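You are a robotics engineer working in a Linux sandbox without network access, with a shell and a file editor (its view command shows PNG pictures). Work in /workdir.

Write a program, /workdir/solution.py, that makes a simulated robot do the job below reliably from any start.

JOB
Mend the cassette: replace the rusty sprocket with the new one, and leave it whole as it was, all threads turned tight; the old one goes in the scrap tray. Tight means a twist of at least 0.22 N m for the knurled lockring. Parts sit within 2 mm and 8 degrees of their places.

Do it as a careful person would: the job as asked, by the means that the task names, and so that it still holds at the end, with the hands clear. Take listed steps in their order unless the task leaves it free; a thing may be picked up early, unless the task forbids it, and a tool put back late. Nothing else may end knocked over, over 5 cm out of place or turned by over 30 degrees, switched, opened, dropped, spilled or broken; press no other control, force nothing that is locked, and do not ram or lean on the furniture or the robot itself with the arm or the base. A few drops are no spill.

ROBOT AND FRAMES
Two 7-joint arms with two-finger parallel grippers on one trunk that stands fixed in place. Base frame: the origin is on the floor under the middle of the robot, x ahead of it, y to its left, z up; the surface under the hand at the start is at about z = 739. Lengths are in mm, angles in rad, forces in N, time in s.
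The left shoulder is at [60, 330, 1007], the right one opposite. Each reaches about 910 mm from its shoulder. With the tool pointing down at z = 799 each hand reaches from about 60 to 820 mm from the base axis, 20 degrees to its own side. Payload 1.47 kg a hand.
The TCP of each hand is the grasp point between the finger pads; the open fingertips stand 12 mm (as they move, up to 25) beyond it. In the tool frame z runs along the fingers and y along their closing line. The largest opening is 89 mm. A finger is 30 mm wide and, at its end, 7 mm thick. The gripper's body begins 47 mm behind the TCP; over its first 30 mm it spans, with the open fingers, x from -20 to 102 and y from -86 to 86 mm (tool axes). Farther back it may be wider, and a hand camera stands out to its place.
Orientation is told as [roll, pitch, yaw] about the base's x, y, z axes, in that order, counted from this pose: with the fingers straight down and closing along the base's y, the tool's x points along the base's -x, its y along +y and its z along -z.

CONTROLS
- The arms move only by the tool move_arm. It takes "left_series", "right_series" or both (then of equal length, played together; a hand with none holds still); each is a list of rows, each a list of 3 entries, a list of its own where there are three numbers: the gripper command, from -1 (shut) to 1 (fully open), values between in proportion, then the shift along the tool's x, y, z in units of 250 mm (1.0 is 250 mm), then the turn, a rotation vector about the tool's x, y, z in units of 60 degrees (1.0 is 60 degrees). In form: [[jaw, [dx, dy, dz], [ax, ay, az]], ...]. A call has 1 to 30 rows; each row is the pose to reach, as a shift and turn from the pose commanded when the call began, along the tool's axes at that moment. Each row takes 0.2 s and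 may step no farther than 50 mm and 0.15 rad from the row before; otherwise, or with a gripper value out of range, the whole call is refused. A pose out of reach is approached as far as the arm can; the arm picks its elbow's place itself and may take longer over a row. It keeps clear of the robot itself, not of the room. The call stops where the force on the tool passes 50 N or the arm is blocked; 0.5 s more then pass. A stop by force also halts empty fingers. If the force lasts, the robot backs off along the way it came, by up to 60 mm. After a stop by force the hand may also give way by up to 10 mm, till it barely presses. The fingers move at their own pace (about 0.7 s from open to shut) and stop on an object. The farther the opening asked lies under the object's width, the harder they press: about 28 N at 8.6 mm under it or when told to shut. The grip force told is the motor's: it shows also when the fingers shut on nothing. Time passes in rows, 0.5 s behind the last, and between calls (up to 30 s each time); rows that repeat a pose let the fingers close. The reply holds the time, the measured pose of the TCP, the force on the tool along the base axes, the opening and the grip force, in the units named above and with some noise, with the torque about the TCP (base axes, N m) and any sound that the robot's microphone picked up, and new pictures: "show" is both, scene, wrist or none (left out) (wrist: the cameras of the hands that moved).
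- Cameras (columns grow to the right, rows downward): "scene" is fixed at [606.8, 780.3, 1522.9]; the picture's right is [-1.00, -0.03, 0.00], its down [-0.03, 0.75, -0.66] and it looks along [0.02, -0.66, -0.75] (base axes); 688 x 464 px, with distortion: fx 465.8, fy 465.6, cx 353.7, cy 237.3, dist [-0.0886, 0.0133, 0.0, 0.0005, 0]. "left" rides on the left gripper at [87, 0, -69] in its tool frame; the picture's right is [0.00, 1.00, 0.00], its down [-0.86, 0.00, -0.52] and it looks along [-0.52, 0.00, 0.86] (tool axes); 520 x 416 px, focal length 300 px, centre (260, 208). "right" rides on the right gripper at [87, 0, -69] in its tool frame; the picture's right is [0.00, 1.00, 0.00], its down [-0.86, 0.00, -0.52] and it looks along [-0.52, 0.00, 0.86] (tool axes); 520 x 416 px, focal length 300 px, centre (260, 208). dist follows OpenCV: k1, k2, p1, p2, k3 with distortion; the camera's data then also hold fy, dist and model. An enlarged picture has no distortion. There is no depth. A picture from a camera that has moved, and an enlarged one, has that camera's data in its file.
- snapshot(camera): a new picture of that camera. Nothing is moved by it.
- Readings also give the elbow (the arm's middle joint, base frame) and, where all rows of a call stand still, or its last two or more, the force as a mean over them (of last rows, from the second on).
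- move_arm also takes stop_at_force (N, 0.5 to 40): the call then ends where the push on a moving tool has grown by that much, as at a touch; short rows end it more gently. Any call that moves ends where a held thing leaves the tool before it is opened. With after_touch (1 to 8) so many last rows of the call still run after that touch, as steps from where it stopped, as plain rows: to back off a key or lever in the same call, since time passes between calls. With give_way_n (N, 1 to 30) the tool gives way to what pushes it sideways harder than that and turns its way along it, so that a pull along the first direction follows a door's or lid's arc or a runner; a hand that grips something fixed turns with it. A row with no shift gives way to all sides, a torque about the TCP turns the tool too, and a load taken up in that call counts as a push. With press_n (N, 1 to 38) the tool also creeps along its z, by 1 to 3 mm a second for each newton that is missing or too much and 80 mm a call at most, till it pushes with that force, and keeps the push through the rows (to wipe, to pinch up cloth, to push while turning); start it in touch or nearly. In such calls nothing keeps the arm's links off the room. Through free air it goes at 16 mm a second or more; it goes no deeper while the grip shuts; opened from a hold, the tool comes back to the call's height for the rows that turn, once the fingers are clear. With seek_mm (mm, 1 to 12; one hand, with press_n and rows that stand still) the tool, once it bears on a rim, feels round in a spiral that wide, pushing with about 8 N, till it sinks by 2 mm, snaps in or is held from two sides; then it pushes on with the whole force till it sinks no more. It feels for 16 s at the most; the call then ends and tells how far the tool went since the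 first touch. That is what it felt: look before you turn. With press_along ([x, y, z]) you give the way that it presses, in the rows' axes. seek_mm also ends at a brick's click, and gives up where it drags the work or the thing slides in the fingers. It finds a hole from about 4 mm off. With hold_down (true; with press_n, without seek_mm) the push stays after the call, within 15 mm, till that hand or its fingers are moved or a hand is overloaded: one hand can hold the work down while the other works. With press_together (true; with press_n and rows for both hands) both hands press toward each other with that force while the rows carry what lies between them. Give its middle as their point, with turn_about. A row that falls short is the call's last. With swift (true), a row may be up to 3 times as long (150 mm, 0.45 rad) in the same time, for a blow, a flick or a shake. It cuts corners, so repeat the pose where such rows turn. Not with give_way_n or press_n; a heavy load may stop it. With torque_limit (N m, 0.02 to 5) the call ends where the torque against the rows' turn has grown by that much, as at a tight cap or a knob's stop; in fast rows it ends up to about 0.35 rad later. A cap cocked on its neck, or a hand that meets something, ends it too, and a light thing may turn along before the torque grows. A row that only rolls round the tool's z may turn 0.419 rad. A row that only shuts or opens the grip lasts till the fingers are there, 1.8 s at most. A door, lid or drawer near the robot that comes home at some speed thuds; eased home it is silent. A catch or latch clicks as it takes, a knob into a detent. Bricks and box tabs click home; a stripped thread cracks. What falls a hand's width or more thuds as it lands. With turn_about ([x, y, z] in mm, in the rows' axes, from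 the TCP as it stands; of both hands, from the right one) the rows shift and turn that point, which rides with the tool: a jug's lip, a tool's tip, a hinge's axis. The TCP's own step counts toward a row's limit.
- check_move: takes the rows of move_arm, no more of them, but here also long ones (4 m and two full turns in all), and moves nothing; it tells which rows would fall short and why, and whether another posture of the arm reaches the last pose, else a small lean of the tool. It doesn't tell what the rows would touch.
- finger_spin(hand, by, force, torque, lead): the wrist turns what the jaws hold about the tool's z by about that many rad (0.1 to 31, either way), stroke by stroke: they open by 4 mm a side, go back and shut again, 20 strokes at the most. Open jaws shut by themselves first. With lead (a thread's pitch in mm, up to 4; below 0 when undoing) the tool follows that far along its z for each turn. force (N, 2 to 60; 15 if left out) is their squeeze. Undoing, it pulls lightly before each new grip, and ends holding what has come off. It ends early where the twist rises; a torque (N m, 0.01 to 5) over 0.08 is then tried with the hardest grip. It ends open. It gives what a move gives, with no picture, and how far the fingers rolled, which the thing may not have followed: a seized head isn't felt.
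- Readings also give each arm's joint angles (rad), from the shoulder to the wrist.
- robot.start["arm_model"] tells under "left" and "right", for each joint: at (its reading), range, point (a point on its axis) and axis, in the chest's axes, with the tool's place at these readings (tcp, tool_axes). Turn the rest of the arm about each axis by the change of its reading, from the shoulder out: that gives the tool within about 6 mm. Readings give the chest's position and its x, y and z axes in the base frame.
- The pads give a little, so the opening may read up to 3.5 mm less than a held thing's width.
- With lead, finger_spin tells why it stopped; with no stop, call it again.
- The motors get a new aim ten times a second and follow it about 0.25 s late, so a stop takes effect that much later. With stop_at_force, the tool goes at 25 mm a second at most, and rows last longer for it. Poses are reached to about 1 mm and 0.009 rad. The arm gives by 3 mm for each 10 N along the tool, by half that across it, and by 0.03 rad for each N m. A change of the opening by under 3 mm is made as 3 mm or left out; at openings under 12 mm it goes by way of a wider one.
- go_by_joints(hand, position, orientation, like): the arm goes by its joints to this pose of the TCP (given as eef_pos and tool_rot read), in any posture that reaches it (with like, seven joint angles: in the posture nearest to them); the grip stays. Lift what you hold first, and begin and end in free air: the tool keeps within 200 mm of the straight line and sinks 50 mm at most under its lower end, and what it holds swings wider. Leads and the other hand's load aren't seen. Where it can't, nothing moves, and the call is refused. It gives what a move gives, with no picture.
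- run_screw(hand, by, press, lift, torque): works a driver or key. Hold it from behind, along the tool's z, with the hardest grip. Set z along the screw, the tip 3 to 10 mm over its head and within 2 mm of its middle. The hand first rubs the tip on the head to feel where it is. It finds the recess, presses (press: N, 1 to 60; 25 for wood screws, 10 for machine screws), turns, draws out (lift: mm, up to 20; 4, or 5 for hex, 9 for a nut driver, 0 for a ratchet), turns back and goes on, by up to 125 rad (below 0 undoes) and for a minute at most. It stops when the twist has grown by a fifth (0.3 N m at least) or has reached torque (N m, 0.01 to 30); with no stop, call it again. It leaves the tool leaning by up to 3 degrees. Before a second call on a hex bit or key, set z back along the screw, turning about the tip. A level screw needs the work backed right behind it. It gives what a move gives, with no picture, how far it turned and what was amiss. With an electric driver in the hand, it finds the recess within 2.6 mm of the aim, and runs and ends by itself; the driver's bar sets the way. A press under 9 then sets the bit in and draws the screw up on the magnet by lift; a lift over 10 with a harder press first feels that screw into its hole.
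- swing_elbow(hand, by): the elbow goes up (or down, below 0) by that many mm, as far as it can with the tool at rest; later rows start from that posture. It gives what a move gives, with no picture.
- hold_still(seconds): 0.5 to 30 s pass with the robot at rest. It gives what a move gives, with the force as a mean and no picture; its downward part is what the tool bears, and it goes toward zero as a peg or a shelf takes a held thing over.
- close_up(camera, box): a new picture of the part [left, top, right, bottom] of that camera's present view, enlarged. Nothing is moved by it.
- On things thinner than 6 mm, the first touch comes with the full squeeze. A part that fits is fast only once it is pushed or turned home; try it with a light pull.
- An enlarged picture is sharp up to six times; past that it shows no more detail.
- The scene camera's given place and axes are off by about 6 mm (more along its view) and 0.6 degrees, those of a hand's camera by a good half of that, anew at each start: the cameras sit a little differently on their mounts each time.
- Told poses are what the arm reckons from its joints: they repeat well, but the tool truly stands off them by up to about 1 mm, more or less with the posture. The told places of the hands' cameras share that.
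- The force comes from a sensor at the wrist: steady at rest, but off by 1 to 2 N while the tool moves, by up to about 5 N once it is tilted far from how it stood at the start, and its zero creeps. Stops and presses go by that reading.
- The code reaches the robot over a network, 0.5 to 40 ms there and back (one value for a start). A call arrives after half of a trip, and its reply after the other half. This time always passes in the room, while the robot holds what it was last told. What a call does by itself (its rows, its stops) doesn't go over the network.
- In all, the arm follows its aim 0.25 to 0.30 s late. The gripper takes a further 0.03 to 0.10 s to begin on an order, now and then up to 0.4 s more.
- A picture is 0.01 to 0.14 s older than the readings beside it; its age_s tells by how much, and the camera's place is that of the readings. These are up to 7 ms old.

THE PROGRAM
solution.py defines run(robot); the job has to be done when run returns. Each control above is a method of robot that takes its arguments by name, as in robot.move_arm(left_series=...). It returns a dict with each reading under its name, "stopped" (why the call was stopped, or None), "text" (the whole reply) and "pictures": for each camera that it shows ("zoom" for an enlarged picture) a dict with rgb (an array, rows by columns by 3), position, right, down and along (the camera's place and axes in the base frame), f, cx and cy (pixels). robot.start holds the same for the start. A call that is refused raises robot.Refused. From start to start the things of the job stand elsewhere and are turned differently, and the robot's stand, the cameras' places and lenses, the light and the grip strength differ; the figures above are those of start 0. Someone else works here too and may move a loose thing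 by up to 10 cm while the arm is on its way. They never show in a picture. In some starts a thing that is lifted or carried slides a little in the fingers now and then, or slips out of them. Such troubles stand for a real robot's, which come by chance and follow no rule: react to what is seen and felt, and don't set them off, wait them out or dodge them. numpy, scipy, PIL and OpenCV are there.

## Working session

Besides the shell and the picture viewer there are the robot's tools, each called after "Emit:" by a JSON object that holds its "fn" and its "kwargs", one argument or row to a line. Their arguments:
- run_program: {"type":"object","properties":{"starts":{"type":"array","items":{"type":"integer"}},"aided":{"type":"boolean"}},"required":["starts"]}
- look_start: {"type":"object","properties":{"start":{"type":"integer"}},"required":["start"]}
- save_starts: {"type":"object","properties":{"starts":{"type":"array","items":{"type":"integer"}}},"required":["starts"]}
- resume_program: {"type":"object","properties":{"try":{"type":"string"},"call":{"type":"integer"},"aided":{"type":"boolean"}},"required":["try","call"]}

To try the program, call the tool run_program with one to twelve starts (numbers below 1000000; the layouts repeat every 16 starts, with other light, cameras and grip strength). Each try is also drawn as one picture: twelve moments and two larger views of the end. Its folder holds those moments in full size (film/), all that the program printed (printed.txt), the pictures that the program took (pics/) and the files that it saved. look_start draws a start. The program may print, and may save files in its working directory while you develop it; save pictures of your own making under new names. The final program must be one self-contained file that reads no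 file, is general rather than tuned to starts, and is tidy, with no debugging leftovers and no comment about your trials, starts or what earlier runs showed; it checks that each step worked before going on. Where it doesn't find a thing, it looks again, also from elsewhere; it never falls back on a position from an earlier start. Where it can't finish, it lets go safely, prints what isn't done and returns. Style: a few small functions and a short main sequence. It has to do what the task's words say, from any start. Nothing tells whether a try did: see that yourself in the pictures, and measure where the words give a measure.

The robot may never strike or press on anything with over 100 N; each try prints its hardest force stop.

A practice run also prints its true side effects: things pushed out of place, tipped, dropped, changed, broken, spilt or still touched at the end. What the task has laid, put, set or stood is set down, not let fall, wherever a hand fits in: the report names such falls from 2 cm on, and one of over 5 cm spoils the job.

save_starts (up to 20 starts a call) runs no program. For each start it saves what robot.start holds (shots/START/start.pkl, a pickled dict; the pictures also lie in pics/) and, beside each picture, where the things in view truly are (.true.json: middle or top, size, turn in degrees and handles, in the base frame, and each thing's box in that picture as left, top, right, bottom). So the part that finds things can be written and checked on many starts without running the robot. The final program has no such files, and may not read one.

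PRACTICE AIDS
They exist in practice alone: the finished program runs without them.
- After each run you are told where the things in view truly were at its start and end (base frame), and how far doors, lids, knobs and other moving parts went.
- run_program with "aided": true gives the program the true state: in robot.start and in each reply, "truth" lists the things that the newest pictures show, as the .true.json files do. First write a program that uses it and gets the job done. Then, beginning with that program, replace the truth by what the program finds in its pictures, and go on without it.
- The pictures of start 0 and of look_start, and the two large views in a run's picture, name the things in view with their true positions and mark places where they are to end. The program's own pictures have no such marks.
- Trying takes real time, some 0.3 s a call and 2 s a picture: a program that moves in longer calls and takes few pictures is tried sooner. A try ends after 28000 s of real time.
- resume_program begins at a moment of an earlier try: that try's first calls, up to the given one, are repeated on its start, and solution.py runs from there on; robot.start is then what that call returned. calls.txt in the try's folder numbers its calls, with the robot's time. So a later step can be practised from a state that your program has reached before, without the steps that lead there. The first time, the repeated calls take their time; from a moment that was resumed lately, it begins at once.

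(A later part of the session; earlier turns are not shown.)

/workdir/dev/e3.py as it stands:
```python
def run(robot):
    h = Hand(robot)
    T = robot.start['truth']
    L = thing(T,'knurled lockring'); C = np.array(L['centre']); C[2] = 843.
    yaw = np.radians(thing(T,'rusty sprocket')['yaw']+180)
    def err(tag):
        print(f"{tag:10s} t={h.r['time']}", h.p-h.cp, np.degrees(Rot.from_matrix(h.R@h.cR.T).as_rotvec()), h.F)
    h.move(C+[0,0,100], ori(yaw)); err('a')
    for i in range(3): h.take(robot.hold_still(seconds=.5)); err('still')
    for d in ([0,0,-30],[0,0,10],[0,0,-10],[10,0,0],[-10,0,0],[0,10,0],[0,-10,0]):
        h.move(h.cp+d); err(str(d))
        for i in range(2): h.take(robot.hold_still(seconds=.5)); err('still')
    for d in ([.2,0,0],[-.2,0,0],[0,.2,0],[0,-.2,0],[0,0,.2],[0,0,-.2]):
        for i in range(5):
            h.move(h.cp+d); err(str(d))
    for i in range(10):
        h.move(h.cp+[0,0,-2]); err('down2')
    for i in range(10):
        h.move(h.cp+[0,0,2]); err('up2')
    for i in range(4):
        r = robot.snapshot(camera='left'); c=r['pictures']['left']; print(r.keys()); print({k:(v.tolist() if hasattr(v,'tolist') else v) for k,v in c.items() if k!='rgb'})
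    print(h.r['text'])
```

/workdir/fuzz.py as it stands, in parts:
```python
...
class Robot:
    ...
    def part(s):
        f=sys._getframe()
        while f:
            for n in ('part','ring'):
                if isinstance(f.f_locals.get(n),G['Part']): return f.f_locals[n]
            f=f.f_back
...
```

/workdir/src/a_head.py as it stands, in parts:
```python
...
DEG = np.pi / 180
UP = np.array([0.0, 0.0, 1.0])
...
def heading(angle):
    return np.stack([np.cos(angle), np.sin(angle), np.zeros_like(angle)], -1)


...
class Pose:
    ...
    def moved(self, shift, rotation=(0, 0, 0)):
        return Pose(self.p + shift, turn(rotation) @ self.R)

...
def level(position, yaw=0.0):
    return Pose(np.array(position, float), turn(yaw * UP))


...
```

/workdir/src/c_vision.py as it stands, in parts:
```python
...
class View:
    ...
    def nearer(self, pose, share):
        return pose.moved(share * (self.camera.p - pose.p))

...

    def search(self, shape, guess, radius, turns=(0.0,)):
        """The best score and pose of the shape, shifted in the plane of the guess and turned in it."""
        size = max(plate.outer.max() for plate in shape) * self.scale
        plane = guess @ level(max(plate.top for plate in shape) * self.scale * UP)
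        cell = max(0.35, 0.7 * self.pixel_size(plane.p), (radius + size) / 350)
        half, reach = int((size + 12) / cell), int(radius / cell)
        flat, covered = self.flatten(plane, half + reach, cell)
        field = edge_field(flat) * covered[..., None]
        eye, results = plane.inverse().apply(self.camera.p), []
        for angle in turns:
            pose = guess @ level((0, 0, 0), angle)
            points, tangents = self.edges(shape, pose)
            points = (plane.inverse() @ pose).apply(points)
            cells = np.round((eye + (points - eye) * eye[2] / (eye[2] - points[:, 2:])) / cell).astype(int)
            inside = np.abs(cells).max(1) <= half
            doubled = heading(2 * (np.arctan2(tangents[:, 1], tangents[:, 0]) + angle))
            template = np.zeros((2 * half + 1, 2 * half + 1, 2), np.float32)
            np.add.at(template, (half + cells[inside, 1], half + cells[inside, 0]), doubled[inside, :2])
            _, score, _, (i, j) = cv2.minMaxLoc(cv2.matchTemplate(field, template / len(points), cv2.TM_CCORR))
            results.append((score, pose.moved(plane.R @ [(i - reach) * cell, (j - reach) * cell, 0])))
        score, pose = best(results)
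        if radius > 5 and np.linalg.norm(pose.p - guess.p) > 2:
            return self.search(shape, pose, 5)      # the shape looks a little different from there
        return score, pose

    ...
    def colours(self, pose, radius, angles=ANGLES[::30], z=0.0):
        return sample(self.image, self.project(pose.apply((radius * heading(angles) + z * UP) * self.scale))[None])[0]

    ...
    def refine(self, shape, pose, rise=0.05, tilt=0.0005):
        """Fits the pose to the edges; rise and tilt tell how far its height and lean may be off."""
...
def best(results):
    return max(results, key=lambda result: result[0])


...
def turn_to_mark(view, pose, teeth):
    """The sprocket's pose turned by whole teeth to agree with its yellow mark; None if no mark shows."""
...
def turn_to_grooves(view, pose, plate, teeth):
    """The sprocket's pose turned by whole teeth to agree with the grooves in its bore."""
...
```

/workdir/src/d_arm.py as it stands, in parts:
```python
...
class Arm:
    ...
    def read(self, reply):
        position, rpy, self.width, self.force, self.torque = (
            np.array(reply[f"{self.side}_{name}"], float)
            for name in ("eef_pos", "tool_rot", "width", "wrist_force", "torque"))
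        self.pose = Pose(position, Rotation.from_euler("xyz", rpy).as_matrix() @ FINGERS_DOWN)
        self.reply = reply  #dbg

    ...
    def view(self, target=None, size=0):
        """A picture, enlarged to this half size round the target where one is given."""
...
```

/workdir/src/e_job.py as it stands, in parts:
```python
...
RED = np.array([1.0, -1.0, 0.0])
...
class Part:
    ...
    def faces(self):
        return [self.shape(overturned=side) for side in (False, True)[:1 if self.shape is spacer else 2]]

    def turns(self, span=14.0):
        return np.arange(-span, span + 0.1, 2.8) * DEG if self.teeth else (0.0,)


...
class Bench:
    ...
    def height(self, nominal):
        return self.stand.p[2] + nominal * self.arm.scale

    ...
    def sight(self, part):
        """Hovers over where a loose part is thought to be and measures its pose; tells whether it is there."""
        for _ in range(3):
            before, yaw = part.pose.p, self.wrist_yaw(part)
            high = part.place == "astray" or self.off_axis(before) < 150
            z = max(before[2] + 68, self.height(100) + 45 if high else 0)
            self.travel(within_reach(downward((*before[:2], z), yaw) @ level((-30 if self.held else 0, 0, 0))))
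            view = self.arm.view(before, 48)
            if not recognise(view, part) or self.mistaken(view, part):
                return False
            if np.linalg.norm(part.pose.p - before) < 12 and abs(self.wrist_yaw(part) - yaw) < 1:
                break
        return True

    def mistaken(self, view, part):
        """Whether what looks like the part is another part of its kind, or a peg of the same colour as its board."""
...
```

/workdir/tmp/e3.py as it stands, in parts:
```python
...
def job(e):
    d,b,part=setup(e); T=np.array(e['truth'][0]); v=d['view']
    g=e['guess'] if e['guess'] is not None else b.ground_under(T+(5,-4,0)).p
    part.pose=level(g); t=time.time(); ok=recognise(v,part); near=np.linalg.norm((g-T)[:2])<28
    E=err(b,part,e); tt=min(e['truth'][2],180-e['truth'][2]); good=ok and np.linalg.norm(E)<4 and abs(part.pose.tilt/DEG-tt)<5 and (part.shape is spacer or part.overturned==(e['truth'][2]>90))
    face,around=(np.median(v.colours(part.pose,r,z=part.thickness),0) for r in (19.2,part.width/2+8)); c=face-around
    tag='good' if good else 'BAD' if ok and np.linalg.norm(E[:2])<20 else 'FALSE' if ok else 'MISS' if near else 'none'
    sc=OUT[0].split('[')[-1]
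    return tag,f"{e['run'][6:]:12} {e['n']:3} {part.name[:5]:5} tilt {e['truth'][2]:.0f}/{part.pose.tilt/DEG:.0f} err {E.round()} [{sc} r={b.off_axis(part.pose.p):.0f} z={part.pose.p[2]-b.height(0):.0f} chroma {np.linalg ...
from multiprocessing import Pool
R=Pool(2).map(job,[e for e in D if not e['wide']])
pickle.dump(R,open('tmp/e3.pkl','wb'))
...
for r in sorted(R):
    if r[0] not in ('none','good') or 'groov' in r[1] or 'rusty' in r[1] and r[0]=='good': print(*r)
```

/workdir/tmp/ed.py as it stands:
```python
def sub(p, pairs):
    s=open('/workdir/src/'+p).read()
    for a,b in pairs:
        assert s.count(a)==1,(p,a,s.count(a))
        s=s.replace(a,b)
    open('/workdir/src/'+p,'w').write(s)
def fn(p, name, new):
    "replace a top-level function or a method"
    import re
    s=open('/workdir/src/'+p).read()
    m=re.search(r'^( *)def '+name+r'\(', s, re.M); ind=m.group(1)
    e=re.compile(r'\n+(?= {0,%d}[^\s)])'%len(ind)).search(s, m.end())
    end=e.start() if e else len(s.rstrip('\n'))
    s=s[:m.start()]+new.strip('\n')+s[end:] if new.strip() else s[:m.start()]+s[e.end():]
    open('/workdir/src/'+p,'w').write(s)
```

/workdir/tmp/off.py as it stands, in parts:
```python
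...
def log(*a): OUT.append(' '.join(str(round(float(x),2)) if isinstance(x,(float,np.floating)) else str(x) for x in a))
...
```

```bash
cd /workdir && python3 - <<'E'
exec(open('tmp/ed.py').read())
sub('c_vision.py',[("def search(self, shape, guess, radius, turns=(0.0,)):","def search(self, shape, guess, radius, turns=(0.0,), cell=0.35):"),
("cell = max(0.35, 0.7","cell = max(cell, 0.7"),
("return self.search(shape, pose, 5)      # the","return self.search(shape, pose, 5, cell=cell)       # the")])
fn('c_vision.py','locate','''
    def locate(self, shape, guess, turns, thorough):
        """Scores and poses of a shape near the guess; if thorough, it may also lie higher, lower or aslant."""
        found = [self.search(shape, guess, 25, turns)]
        if thorough:
            leans = [0.25 * ring * heading(side * np.pi / 3 / ring) for ring in (1, 2, 3) for side in range(6 * ring)]
            for tilts, shares in (([0 * UP], np.arange(-0.12, 0.1, 0.03)), (leans, (-0.08, -0.04, 0, 0.04))):
                results = [self.search(shape, level(self.nearer(guess, share).p).moved(0, tilt), 28, turns[::2], 0.7)
                           for tilt in tilts for share in shares]
                found += sorted(results, key=lambda result: -result[0])[:4]
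        for _ in range(2):
            found = [(_, self.refine(shape, pose, rise=5, tilt=0.15)) for _, pose in found]
        return [(self.score(shape, pose), pose) for _, pose in found]
''')
fn('e_job.py','recognise','')
fn('e_job.py','mistaken','''
    def recognise(self, view, part, thorough):
        """Looks for a part round its supposed pose, and notes how it lies; tells whether it is there."""
        fits = [best((score * self.credible(view, part, pose), pose)
                     for score, pose in view.locate(shape, part.pose, part.turns(), thorough)) for shape in part.faces()]
        score, pose = best(fits)
        log('sight', part.name, score, pose.p, pose.p - part.pose.p, pose.yaw / DEG, pose.tilt / DEG, np.array([fit[0] for fit in fits]))  #dbg
        if score < (0.47 if thorough else 0.58):
            return False
        overturned = part.shape is lockring and fits[1][0] > 0.85 * fits[0][0]
        if overturned:
            pose = fits[1][1]
        if part.teeth:
            marked = turn_to_mark(view, pose, part.teeth)
            pose, overturned = marked or turn_to_grooves(view, pose, part.faces()[1][0], part.teeth), not marked
        part.pose, part.overturned = pose if pose.tilt > 3 * DEG else level(pose.p, pose.yaw), overturned
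        return True

    def credible(self, view, part, pose):
        """Whether the part can lie so, and what shows there is not another part or a peg of the board."""
        off_axis, lowest = self.off_axis(pose.p), pose.p[2] - part.width / 2 * np.sin(pose.tilt)
        on_cassette = off_axis < 45 and pose.p[2] > self.height(part.seat - 3 - 0.8 * off_axis)
        face, around = (np.median(view.colours(pose, radius, z=part.thickness), 0)
                        for radius in (21 if part.teeth else 19.2, part.width / 2 + 8))
        if part.teeth:
            looks_right = (face @ RED > 0.33) == (part is self.rusty)
        else:
            looks_right = off_axis < 130 or np.std(face - around) > 0.05 or np.mean(around - face) > 0.4
        taken = any(other is not part and other.pose and other.place != "hub"
                    and bool(other.teeth) == bool(part.teeth) and np.linalg.norm((other.pose.p - pose.p)[:2]) < 10
                    for other in self.parts)
        return (on_cassette or self.height(-5) < lowest < self.height(23)) and looks_right and not taken
''')
sub('e_job.py',[("            if not recognise(view, part) or self.mistaken(view, part):\n","            if not (part.place != \"astray\" and self.recognise(view, part, False) or self.recognise(view, part, True)):\n")])
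s=open('tmp/e3.py').read().replace("ok=recognise(v,part)","ok=b.recognise(v,part,True)").replace(" or 'groov' in r[1] or 'rusty' in r[1] and r[0]=='good'"," or r[0]=='good' and ('rusty' in r[1] or 'lockr' in r[1] or ' tilt 4' in r[1])").replace("[e for e in D if not e['wide']]","[e for e in D if not e['wide'] and not (e['run'][-8:] in ('7_start5','7_start6') and e['n']>22) and not (e['run'][-9:]=='7_start10' and 47<e['n']<66)]")
open('tmp/e3.py','w').write(s)
E
tail -5 src/e_job.py; time OMP_NUM_THREADS=1 python3 tmp/e3.py
```

```text
        pose, overturned = marked or turn_to_grooves(view, pose, part.faces()[1][0], part.teeth), not marked
    part.pose, part.overturned = pose if pose.tilt > 3 * DEG else level(pose.p, pose.yaw), overturned
    return True

Traceback (most recent call last):
  File "<stdin>", line 19, in <module>
  File "<string>", line 14, in fn
AttributeError: 'NoneType' object has no attribute 'end'
multiprocessing.pool.RemoteTraceback: 
"""
Traceback (most recent call last):
  File "/workdir/tmp/e3.py", line 6, in job
    part.pose=level(g); t=time.time(); ok=recognise(v,part); near=np.linalg.norm((g-T)[:2])<28
                                          ~~~~~~~~~^^^^^^^^
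  File "<string>", line 274, in recognise
TypeError: View.locate() missing 1 required positional argument: 'thorough'
"""

The above exception was the direct cause of the following exception:

Traceback (most recent call last):
  File "/workdir/tmp/e3.py", line 13, in <module>
    R=Pool(2).map(job,[e for e in D if not e['wide']])
TypeError: View.locate() missing 1 required positional argument: 'thorough'

real	0m0.653s
user	0m0.553s
sys	0m0.124s
```

```bash
cd /workdir && wc -l src/*.py && cat src/a_head.py src/b_shapes.py src/c_vision.py
```

```text
   76 src/a_head.py
   73 src/b_shapes.py
  203 src/c_vision.py
  148 src/d_arm.py
  288 src/e_job.py
  413 src/f_hand.py
   43 src/x_survey.py
   24 src/z_dbg.py
 1268 total
"""Mend the cassette: swap the rusty sprocket for the new one and tighten the lockring again.

The left arm does the job. Its hand camera finds each part by fitting the part's edges to a
picture; heights are checked by touch. Lengths are in mm, angles in rad, forces in N.
"""
from contextlib import suppress
from dataclasses import dataclass
from functools import partial
from itertools import islice, product

import cv2
import numpy as np
from scipy.optimize import least_squares
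from scipy.spatial.transform import Rotation

DEG = np.pi / 180
UP = np.array([0.0, 0.0, 1.0])
FINGERS_DOWN = np.diag([-1.0, 1.0, -1.0])


class Trouble(Exception):
    """A step did not work."""


# ---------------------------------------------------------------- geometry

def turn(vector):
    return Rotation.from_rotvec(vector).as_matrix()


def wrap(angle, period=2 * np.pi):
    return (angle + period / 2) % period - period / 2


def heading(angle):
    return np.stack([np.cos(angle), np.sin(angle), np.zeros_like(angle)], -1)


def bearing(vector):
    return np.arctan2(vector[1], vector[0])


@dataclass
class Pose:
    p: np.ndarray
    R: np.ndarray

    def __matmul__(self, other):
        return Pose(self.p + self.R @ other.p, self.R @ other.R)

    def inverse(self):
        return Pose(-self.R.T @ self.p, self.R.T)

    def apply(self, points):
        return self.p + points @ self.R.T

    def moved(self, shift, rotation=(0, 0, 0)):
        return Pose(self.p + shift, turn(rotation) @ self.R)

    @property
    def yaw(self):
        return np.arctan2(-self.R[0, 1], self.R[1, 1])

    @property
    def tilt(self):
        return np.arccos(min(1.0, abs(self.R[2, 2])))


def level(position, yaw=0.0):
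    return Pose(np.array(position, float), turn(yaw * UP))


def downward(position, yaw, pitch=0.0):
    return Pose(np.array(position, float), turn(yaw * UP) @ turn([0, pitch, 0]) @ FINGERS_DOWN)


# ---------------------------------------------------------------- shapes
# Nominal sizes; the common scale of the parts is measured at each start.

ANGLES = np.arange(0, 360, 0.25) * DEG
MARK_ANGLE = 12.5 * DEG         # of the yellow mark, from the tooth gap that is a sprocket's x axis
SPROCKET, SPACER, LOCKRING = 1.7, 3.22, 10.0        # thicknesses
PITCH = SPROCKET + SPACER
BASE_TOP, FIRST_SEAT, LOCKRING_SEAT, SPLINE_TOP, NOSE_TOP = 17.8, 81.66, 90.3, 93.2, 96.0       # over the table
SOUND_TOOTH = ([0, 0.1, 0.15, 0.25, 0.385, 0.5, 0.615, 0.75, 0.85, 0.9],           # shares of a tooth's period
               [-3.75, -3.45, -3.05, -1.45, 1.5, 2.0, 1.5, -1.45, -3.05, -3.45])   # heights over the chain line
WORN_TOOTH = ([0.07, 0.17, 0.27, 0.37, 0.44, 0.45, 0.49, 0.57, 0.65, 0.77, 0.87, 0.97],
              [-3.9, -3.7, -3.25, -2.45, -1.2, 1.6, 2.0, 1.7, 0.15, -1.75, -2.95, -3.65])


class Plate:
    """A flat body between two heights, with its outer and inner radius at each of ANGLES."""

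    def __init__(self, outer, inner, bottom, thickness, spacing=0.8):
        self.outer, self.inner = outer + 0 * ANGLES, inner + 0 * ANGLES
        self.bottom, self.top = bottom, bottom + thickness
        rims = [self.trace(radius, spacing) for radius in (self.outer, self.inner) if radius.any()]
        self.points, self.tangents = (np.vstack(column) for column in zip(*rims))

    @staticmethod
    def trace(radius, spacing):
        points = heading(ANGLES) * radius[:, None]
        steps = (np.roll(points, -1, 0) - np.roll(points, 1, 0)) / 2
        lengths = np.linalg.norm(steps, axis=1)
        picked = np.unique(np.cumsum(lengths) // spacing, return_index=True)[1]
        return points[picked], (steps / lengths[:, None])[picked]

    def hides(self, points, eye):
        hidden = np.zeros(len(points), bool)
        for z in np.linspace(self.bottom, self.top, 4):
            cut = points + (eye - points) * (z - points[:, 2:]) / (eye[2] - points[:, 2:])
            radius = np.hypot(cut[:, 0], cut[:, 1])
            index = np.round(np.arctan2(cut[:, 1], cut[:, 0]) / ANGLES[1]).astype(int)
            hidden |= (z > points[:, 2] + 0.1) & (radius < self.outer[index]) & (radius >= self.inner[index])
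        return hidden


def sprocket(teeth, bottom=0.0, overturned=False, tooth=SOUND_TOOTH):
    angles = -ANGLES if overturned else ANGLES
    outer = 6.35 / np.sin(np.pi / teeth) + np.interp(angles * teeth / (2 * np.pi), *tooth, period=1)
    groove = (abs(wrap(angles - 27.5 * DEG, 40 * DEG)) < 10 * DEG) & (abs(wrap(angles - MARK_ANGLE)) > 15 * DEG)
    return [Plate(outer, np.where(groove, 17.55, 16.6) * (bottom == 0), bottom, SPROCKET)]


def spacer(bottom=0.0, overturned=False):
    return [Plate(20.82, 17.6 * (bottom == 0), bottom + 0.35, SPACER - 0.7)]


def lockring(bottom=0.0, overturned=False):
    if overturned:
        return [Plate(20.25, 17.3, bottom + 0.2, 6.8), Plate(14.5, 11.9, bottom + 0.2, 9.6)]
    return [Plate(14.5, 11.9, bottom + 0.4, 3.4), Plate(20.25, 11.9, bottom + 3.8, 6.0)]


def bare_stand():
    base = 1 / np.maximum(np.abs(np.cos(ANGLES)) / 69.6, np.abs(np.sin(ANGLES)) / 59.6)
    plates = [Plate(base, 0, 0, BASE_TOP, 1.5), Plate(16.1, 14.9, FIRST_SEAT, NOSE_TOP - FIRST_SEAT)]
    for row, teeth in enumerate((16, 18, 21, 24), 1):
        plates += sprocket(teeth, FIRST_SEAT - row * PITCH)
    return plates + spacer(FIRST_SEAT - SPACER)


def visible_edges(shape, eye):
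    points = np.vstack([plate.points + z * UP for plate in shape for z in (plate.bottom, plate.top)])
    tangents = np.vstack([plate.tangents for plate in shape for _ in range(2)])
    seen = ~np.any([plate.hides(points, eye) for plate in shape], axis=0)
    return points[seen], tangents[seen]


# ---------------------------------------------------------------- vision

def sample(image, uv):
    uv = (uv - 0.5).astype(np.float32)
    return cv2.remap(image, uv[..., 0], uv[..., 1], cv2.INTER_LINEAR, borderMode=cv2.BORDER_REPLICATE)


def edge_field(image):
    """The direction of the edges as cosine and sine of the doubled angle, fading out where there is none."""
    gx, gy = (cv2.Scharr(image, cv2.CV_32F, *order) for order in ((1, 0), (0, 1)))
    xx, yy, xy = ((a * b).sum(2) for a, b in ((gx, gx), (gy, gy), (gx, gy)))
    noise = 8 * np.percentile((xx + yy)[xx + yy > 0], 25) + 0.003
    return np.dstack([yy - xx, -2 * xy]) / (xx + yy + np.float32(noise))[..., None]


class View:
    """A picture of the hand camera, with the camera's true pose and the scale of the parts."""

    def __init__(self, picture, mount, scale):
        self.told = Pose(np.array(picture["position"], float),
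                         np.column_stack([picture["right"], picture["down"], picture["along"]]))
        self.camera, self.scale = self.told @ mount, scale
        self.f, self.centre = picture["f"], np.array([picture["cx"], picture["cy"]])
        self.image = np.log(cv2.GaussianBlur(np.float32(picture["rgb"]), (0, 0), 1.0) + 20)
        self.field = edge_field(self.image)
        self.heeded = np.ones(self.image.shape[:2], np.float32)

    def project(self, points, camera=None):
        local = (camera or self.camera).inverse().apply(points)
        return self.centre + self.f * local[..., :2] / np.maximum(local[..., 2:], 1)

    def shows(self, uv):
        return np.all((uv > 2) & (uv < np.array(self.image.shape[1::-1]) - 2), -1)

    def pixel_size(self, position):
        return self.camera.inverse().apply(position)[2] / self.f

    def nearer(self, pose, share):
        return pose.moved(share * (self.camera.p - pose.p))

    def flatten(self, plane, half, cell):
        """The picture laid onto a plane, and which of its cells the picture covers."""
        steps = np.arange(-half, half + 1) * cell
        x, y = np.meshgrid(steps, steps)
        uv = self.project(plane.apply(np.dstack([x, y, 0 * x])))
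        blur = max(0.5 * cell / self.pixel_size(plane.p), 0.3)
        return sample(cv2.GaussianBlur(self.image, (0, 0), blur), uv), self.shows(uv) & (sample(self.heeded, uv) > 0.5)

    def edges(self, shape, pose):
        points, tangents = visible_edges(shape, pose.inverse().apply(self.camera.p) / self.scale)
        return points * self.scale, tangents

    def search(self, shape, guess, radius, turns=(0.0,), cell=0.35):
        """The best score and pose of the shape, shifted in the plane of the guess and turned in it."""
        size = max(plate.outer.max() for plate in shape) * self.scale
        plane = guess @ level(max(plate.top for plate in shape) * self.scale * UP)
        cell = max(cell, 0.7 * self.pixel_size(plane.p), (radius + size) / 350)
        half, reach = int((size + 12) / cell), int(radius / cell)
        flat, covered = self.flatten(plane, half + reach, cell)
        field = edge_field(flat) * covered[..., None]
        eye, results = plane.inverse().apply(self.camera.p), []
        for angle in turns:
            pose = guess @ level((0, 0, 0), angle)
            points, tangents = self.edges(shape, pose)
            points = (plane.inverse() @ pose).apply(points)
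            cells = np.round((eye + (points - eye) * eye[2] / (eye[2] - points[:, 2:])) / cell).astype(int)
            inside = np.abs(cells).max(1) <= half
            doubled = heading(2 * (np.arctan2(tangents[:, 1], tangents[:, 0]) + angle))
            template = np.zeros((2 * half + 1, 2 * half + 1, 2), np.float32)
            np.add.at(template, (half + cells[inside, 1], half + cells[inside, 0]), doubled[inside, :2])
            _, score, _, (i, j) = cv2.minMaxLoc(cv2.matchTemplate(field, template / len(points), cv2.TM_CCORR))
            results.append((score, pose.moved(plane.R @ [(i - reach) * cell, (j - reach) * cell, 0])))
        score, pose = best(results)
        if radius > 5 and np.linalg.norm(pose.p - guess.p) > 2:
            return self.search(shape, pose, 5, cell=cell)       # the shape looks a little different from there
        return score, pose

    def outline(self, shape, pose):
        """The shape's edge points in view, their places in the picture and their directions there."""
        points, tangents = self.edges(shape, pose)
        uv = self.project(pose.apply(points))
        along = self.project(pose.apply(points + 0.1 * tangents)) - uv
        along /= np.linalg.norm(along, axis=1, keepdims=True)
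        shown = self.shows(uv)
        return points[shown], uv[shown], along[shown]

    def ignore(self, shape, pose):
        """Leaves these edges out of later searches."""
        for u, v in self.outline(shape, pose)[1]:
            cv2.circle(self.heeded, (int(u), int(v)), 2, 0, -1)

    def colours(self, pose, radius, angles=ANGLES[::30], z=0.0):
        return sample(self.image, self.project(pose.apply((radius * heading(angles) + z * UP) * self.scale))[None])[0]

    def match(self, shape, pose, reach):
        """Pairs each edge point with the nearest clear edge; gives the misfit as a function of the poses."""
        points, uv, along = self.outline(shape, pose)
        normals = along[:, ::-1] * [1, -1]
        offsets = np.linspace(-1, 1, 41) * max(2.0, reach / self.pixel_size(pose.apply(points.mean(0))))
        line = uv[:, None] + offsets[:, None] * normals[:, None]
        ahead, behind = (np.exp(sample(self.image, line + side * normals[:, None])) for side in (1, -1))
        contrast = np.linalg.norm((ahead - behind) / ahead.mean(1, keepdims=True), axis=2)
        peaks = contrast * (contrast >= cv2.dilate(contrast, np.ones((1, 7))))
        peaks[:, [0, -1]] = 0
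        merit = peaks / (peaks + 0.06) * (1 - 0.5 * np.linspace(-1, 1, 41) ** 2)
        found = uv + offsets[merit.argmax(1), None] * normals
        weighted = normals * merit.max(1)[:, None]

        def misfit(at, camera=None, growth=1.0):
            return ((self.project(at.apply(points * growth), camera) - found) * weighted).sum(1)
        return misfit

    def refine(self, shape, pose, rise=0.05, tilt=0.0005):
        """Fits the pose to the edges; rise and tilt tell how far its height and lean may be off."""
        spread = np.array([20, 20, rise, tilt, tilt, 0.1])
        x = np.zeros(6)

        def posed(x):
            return pose.moved(*np.split(x * spread, 2))
        for reach in (1.2, 0.8, 0.5, 0.4):
            misfit = self.match(shape, posed(x), reach)
            x = least_squares(lambda x: np.r_[soften(misfit(posed(x))), 3 * x], x, max_nfev=12).x
        return posed(x)

    def score(self, shape, pose):
        """How well the shape's edges show, from 0 to 1."""
        _, uv, along = self.outline(shape, pose)
        doubled = heading(2 * np.arctan2(along[:, 1], along[:, 0]))[:, :2]
        return (sample(self.field, uv[None])[0] * doubled).sum() / len(self.edges(shape, pose)[0])

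    def locate(self, shape, guess, turns, thorough):
        """Scores and poses of a shape near the guess; if thorough, it may also lie higher, lower or aslant."""
        found = [self.search(shape, guess, 25, turns)]
        if thorough:
            leans = [0.25 * ring * heading(side * np.pi / 3 / ring) for ring in (1, 2, 3) for side in range(6 * ring)]
            for tilts, shares in (([0 * UP], np.arange(-0.12, 0.1, 0.03)), (leans, (-0.08, -0.04, 0, 0.04))):
                results = [self.search(shape, level(self.nearer(guess, share).p).moved(0, tilt), 28, turns[::2], 0.7)
                           for tilt in tilts for share in shares]
                found += sorted(results, key=lambda result: -result[0])[:4]
        for _ in range(2):
            found = [(_, self.refine(shape, pose, rise=5, tilt=0.15)) for _, pose in found]
        return [(self.score(shape, pose), pose) for _, pose in found]


def best(results):
    return max(results, key=lambda result: result[0])


def soften(misfit):
    return misfit / np.sqrt(1 + np.abs(misfit) / 0.7)


def find_rectangle(view, z, colour):
    """The pose of the squarest hand-sized patch of this colour that shows whole at this height, or None."""
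    plane, half, cell = level((*view.camera.p[:2], z)), 330, 1.5
    flat, covered = view.flatten(plane, half, cell)
    inner = cv2.erode(np.uint8(covered), np.ones((5, 5)))
    record, found = 0.85, None
    for threshold in np.arange(0.1, 1.3, 0.05):
        mask = cv2.morphologyEx(np.uint8(covered & (flat @ colour > threshold)), cv2.MORPH_OPEN, np.ones((3, 3)))
        for contour in cv2.findContours(mask, cv2.RETR_EXTERNAL, cv2.CHAIN_APPROX_SIMPLE)[0]:
            (i, j), (a, b), angle = cv2.minAreaRect(contour)
            if (95 < min(a, b) * cell and max(a, b) * cell < 175 and cv2.contourArea(contour) > 0.3 * a * b
                    and inner[contour[..., 1], contour[..., 0]].all()):
                squareness = cv2.contourArea(cv2.convexHull(contour)) / (a * b)
                if squareness > record:
                    record = squareness
                    found = plane @ level(((i - half) * cell, (j - half) * cell, 0), (angle + 90 * (b > a)) * DEG)
    log('rectangle', record, found and found.p)  #dbg
    return found


def find_free_spot(view, wish, stand):
    """The place nearest to the wished one where the table is bare and the hand clears the stand."""
    half, cell = 130, 2.0
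    flat, covered = view.flatten(level(wish), half, cell)
    rough = cv2.morphologyEx(cv2.GaussianBlur(flat, (0, 0), 0.7), cv2.MORPH_GRADIENT, np.ones((3, 3))).max(2) > 0.16
    room = cell * cv2.distanceTransform(np.uint8(covered & ~rough), cv2.DIST_L2, 5)
    y, x = np.mgrid[-half:half + 1, -half:half + 1] * cell
    distance = np.hypot(wish[0] + x - stand[0], wish[1] + y - stand[1])
    spot = np.argmax(10 * np.minimum(np.minimum(room, distance - 100), 62) - np.hypot(x, y))
    log('spot', x.flat[spot], y.flat[spot], room.flat[spot])  #dbg
    return wish + (x.flat[spot], y.flat[spot], 0)


def turn_to_mark(view, pose, teeth):
    """The sprocket's pose turned by whole teeth to agree with its yellow mark; None if no mark shows."""
    angles = np.arange(teeth) * 2 * np.pi / teeth
    yellow = np.mean([view.colours(pose, radius, angles + MARK_ANGLE + side * DEG, SPROCKET)
                      for side in (-5, 0, 5) for radius in (18.0, 18.8, 19.5)], 0) @ [0.5, 0.5, -1]
    log('   mark', np.sort(yellow - np.median(yellow))[-2:], yellow.argmax())  #dbg
    return pose @ level((0, 0, 0), angles[yellow.argmax()]) if yellow.max() > np.median(yellow) + 0.25 else None


def turn_to_grooves(view, pose, plate, teeth):
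    """The sprocket's pose turned by whole teeth to agree with the grooves in its bore."""
    rim, face = (view.colours(pose, radius, ANGLES, SPROCKET) for radius in (17.1, 18.6))
    unlike = np.minimum(np.linalg.norm(rim - face, axis=1), 0.3)
    fits = [unlike @ np.roll(plate.inner - plate.inner.mean(), tooth * len(ANGLES) // teeth) for tooth in range(teeth)]
    log('   grooves', np.sort(fits)[-3:], np.argmax(fits))  #dbg
    return pose @ level((0, 0, 0), 2 * np.pi * np.argmax(fits) / teeth)
```

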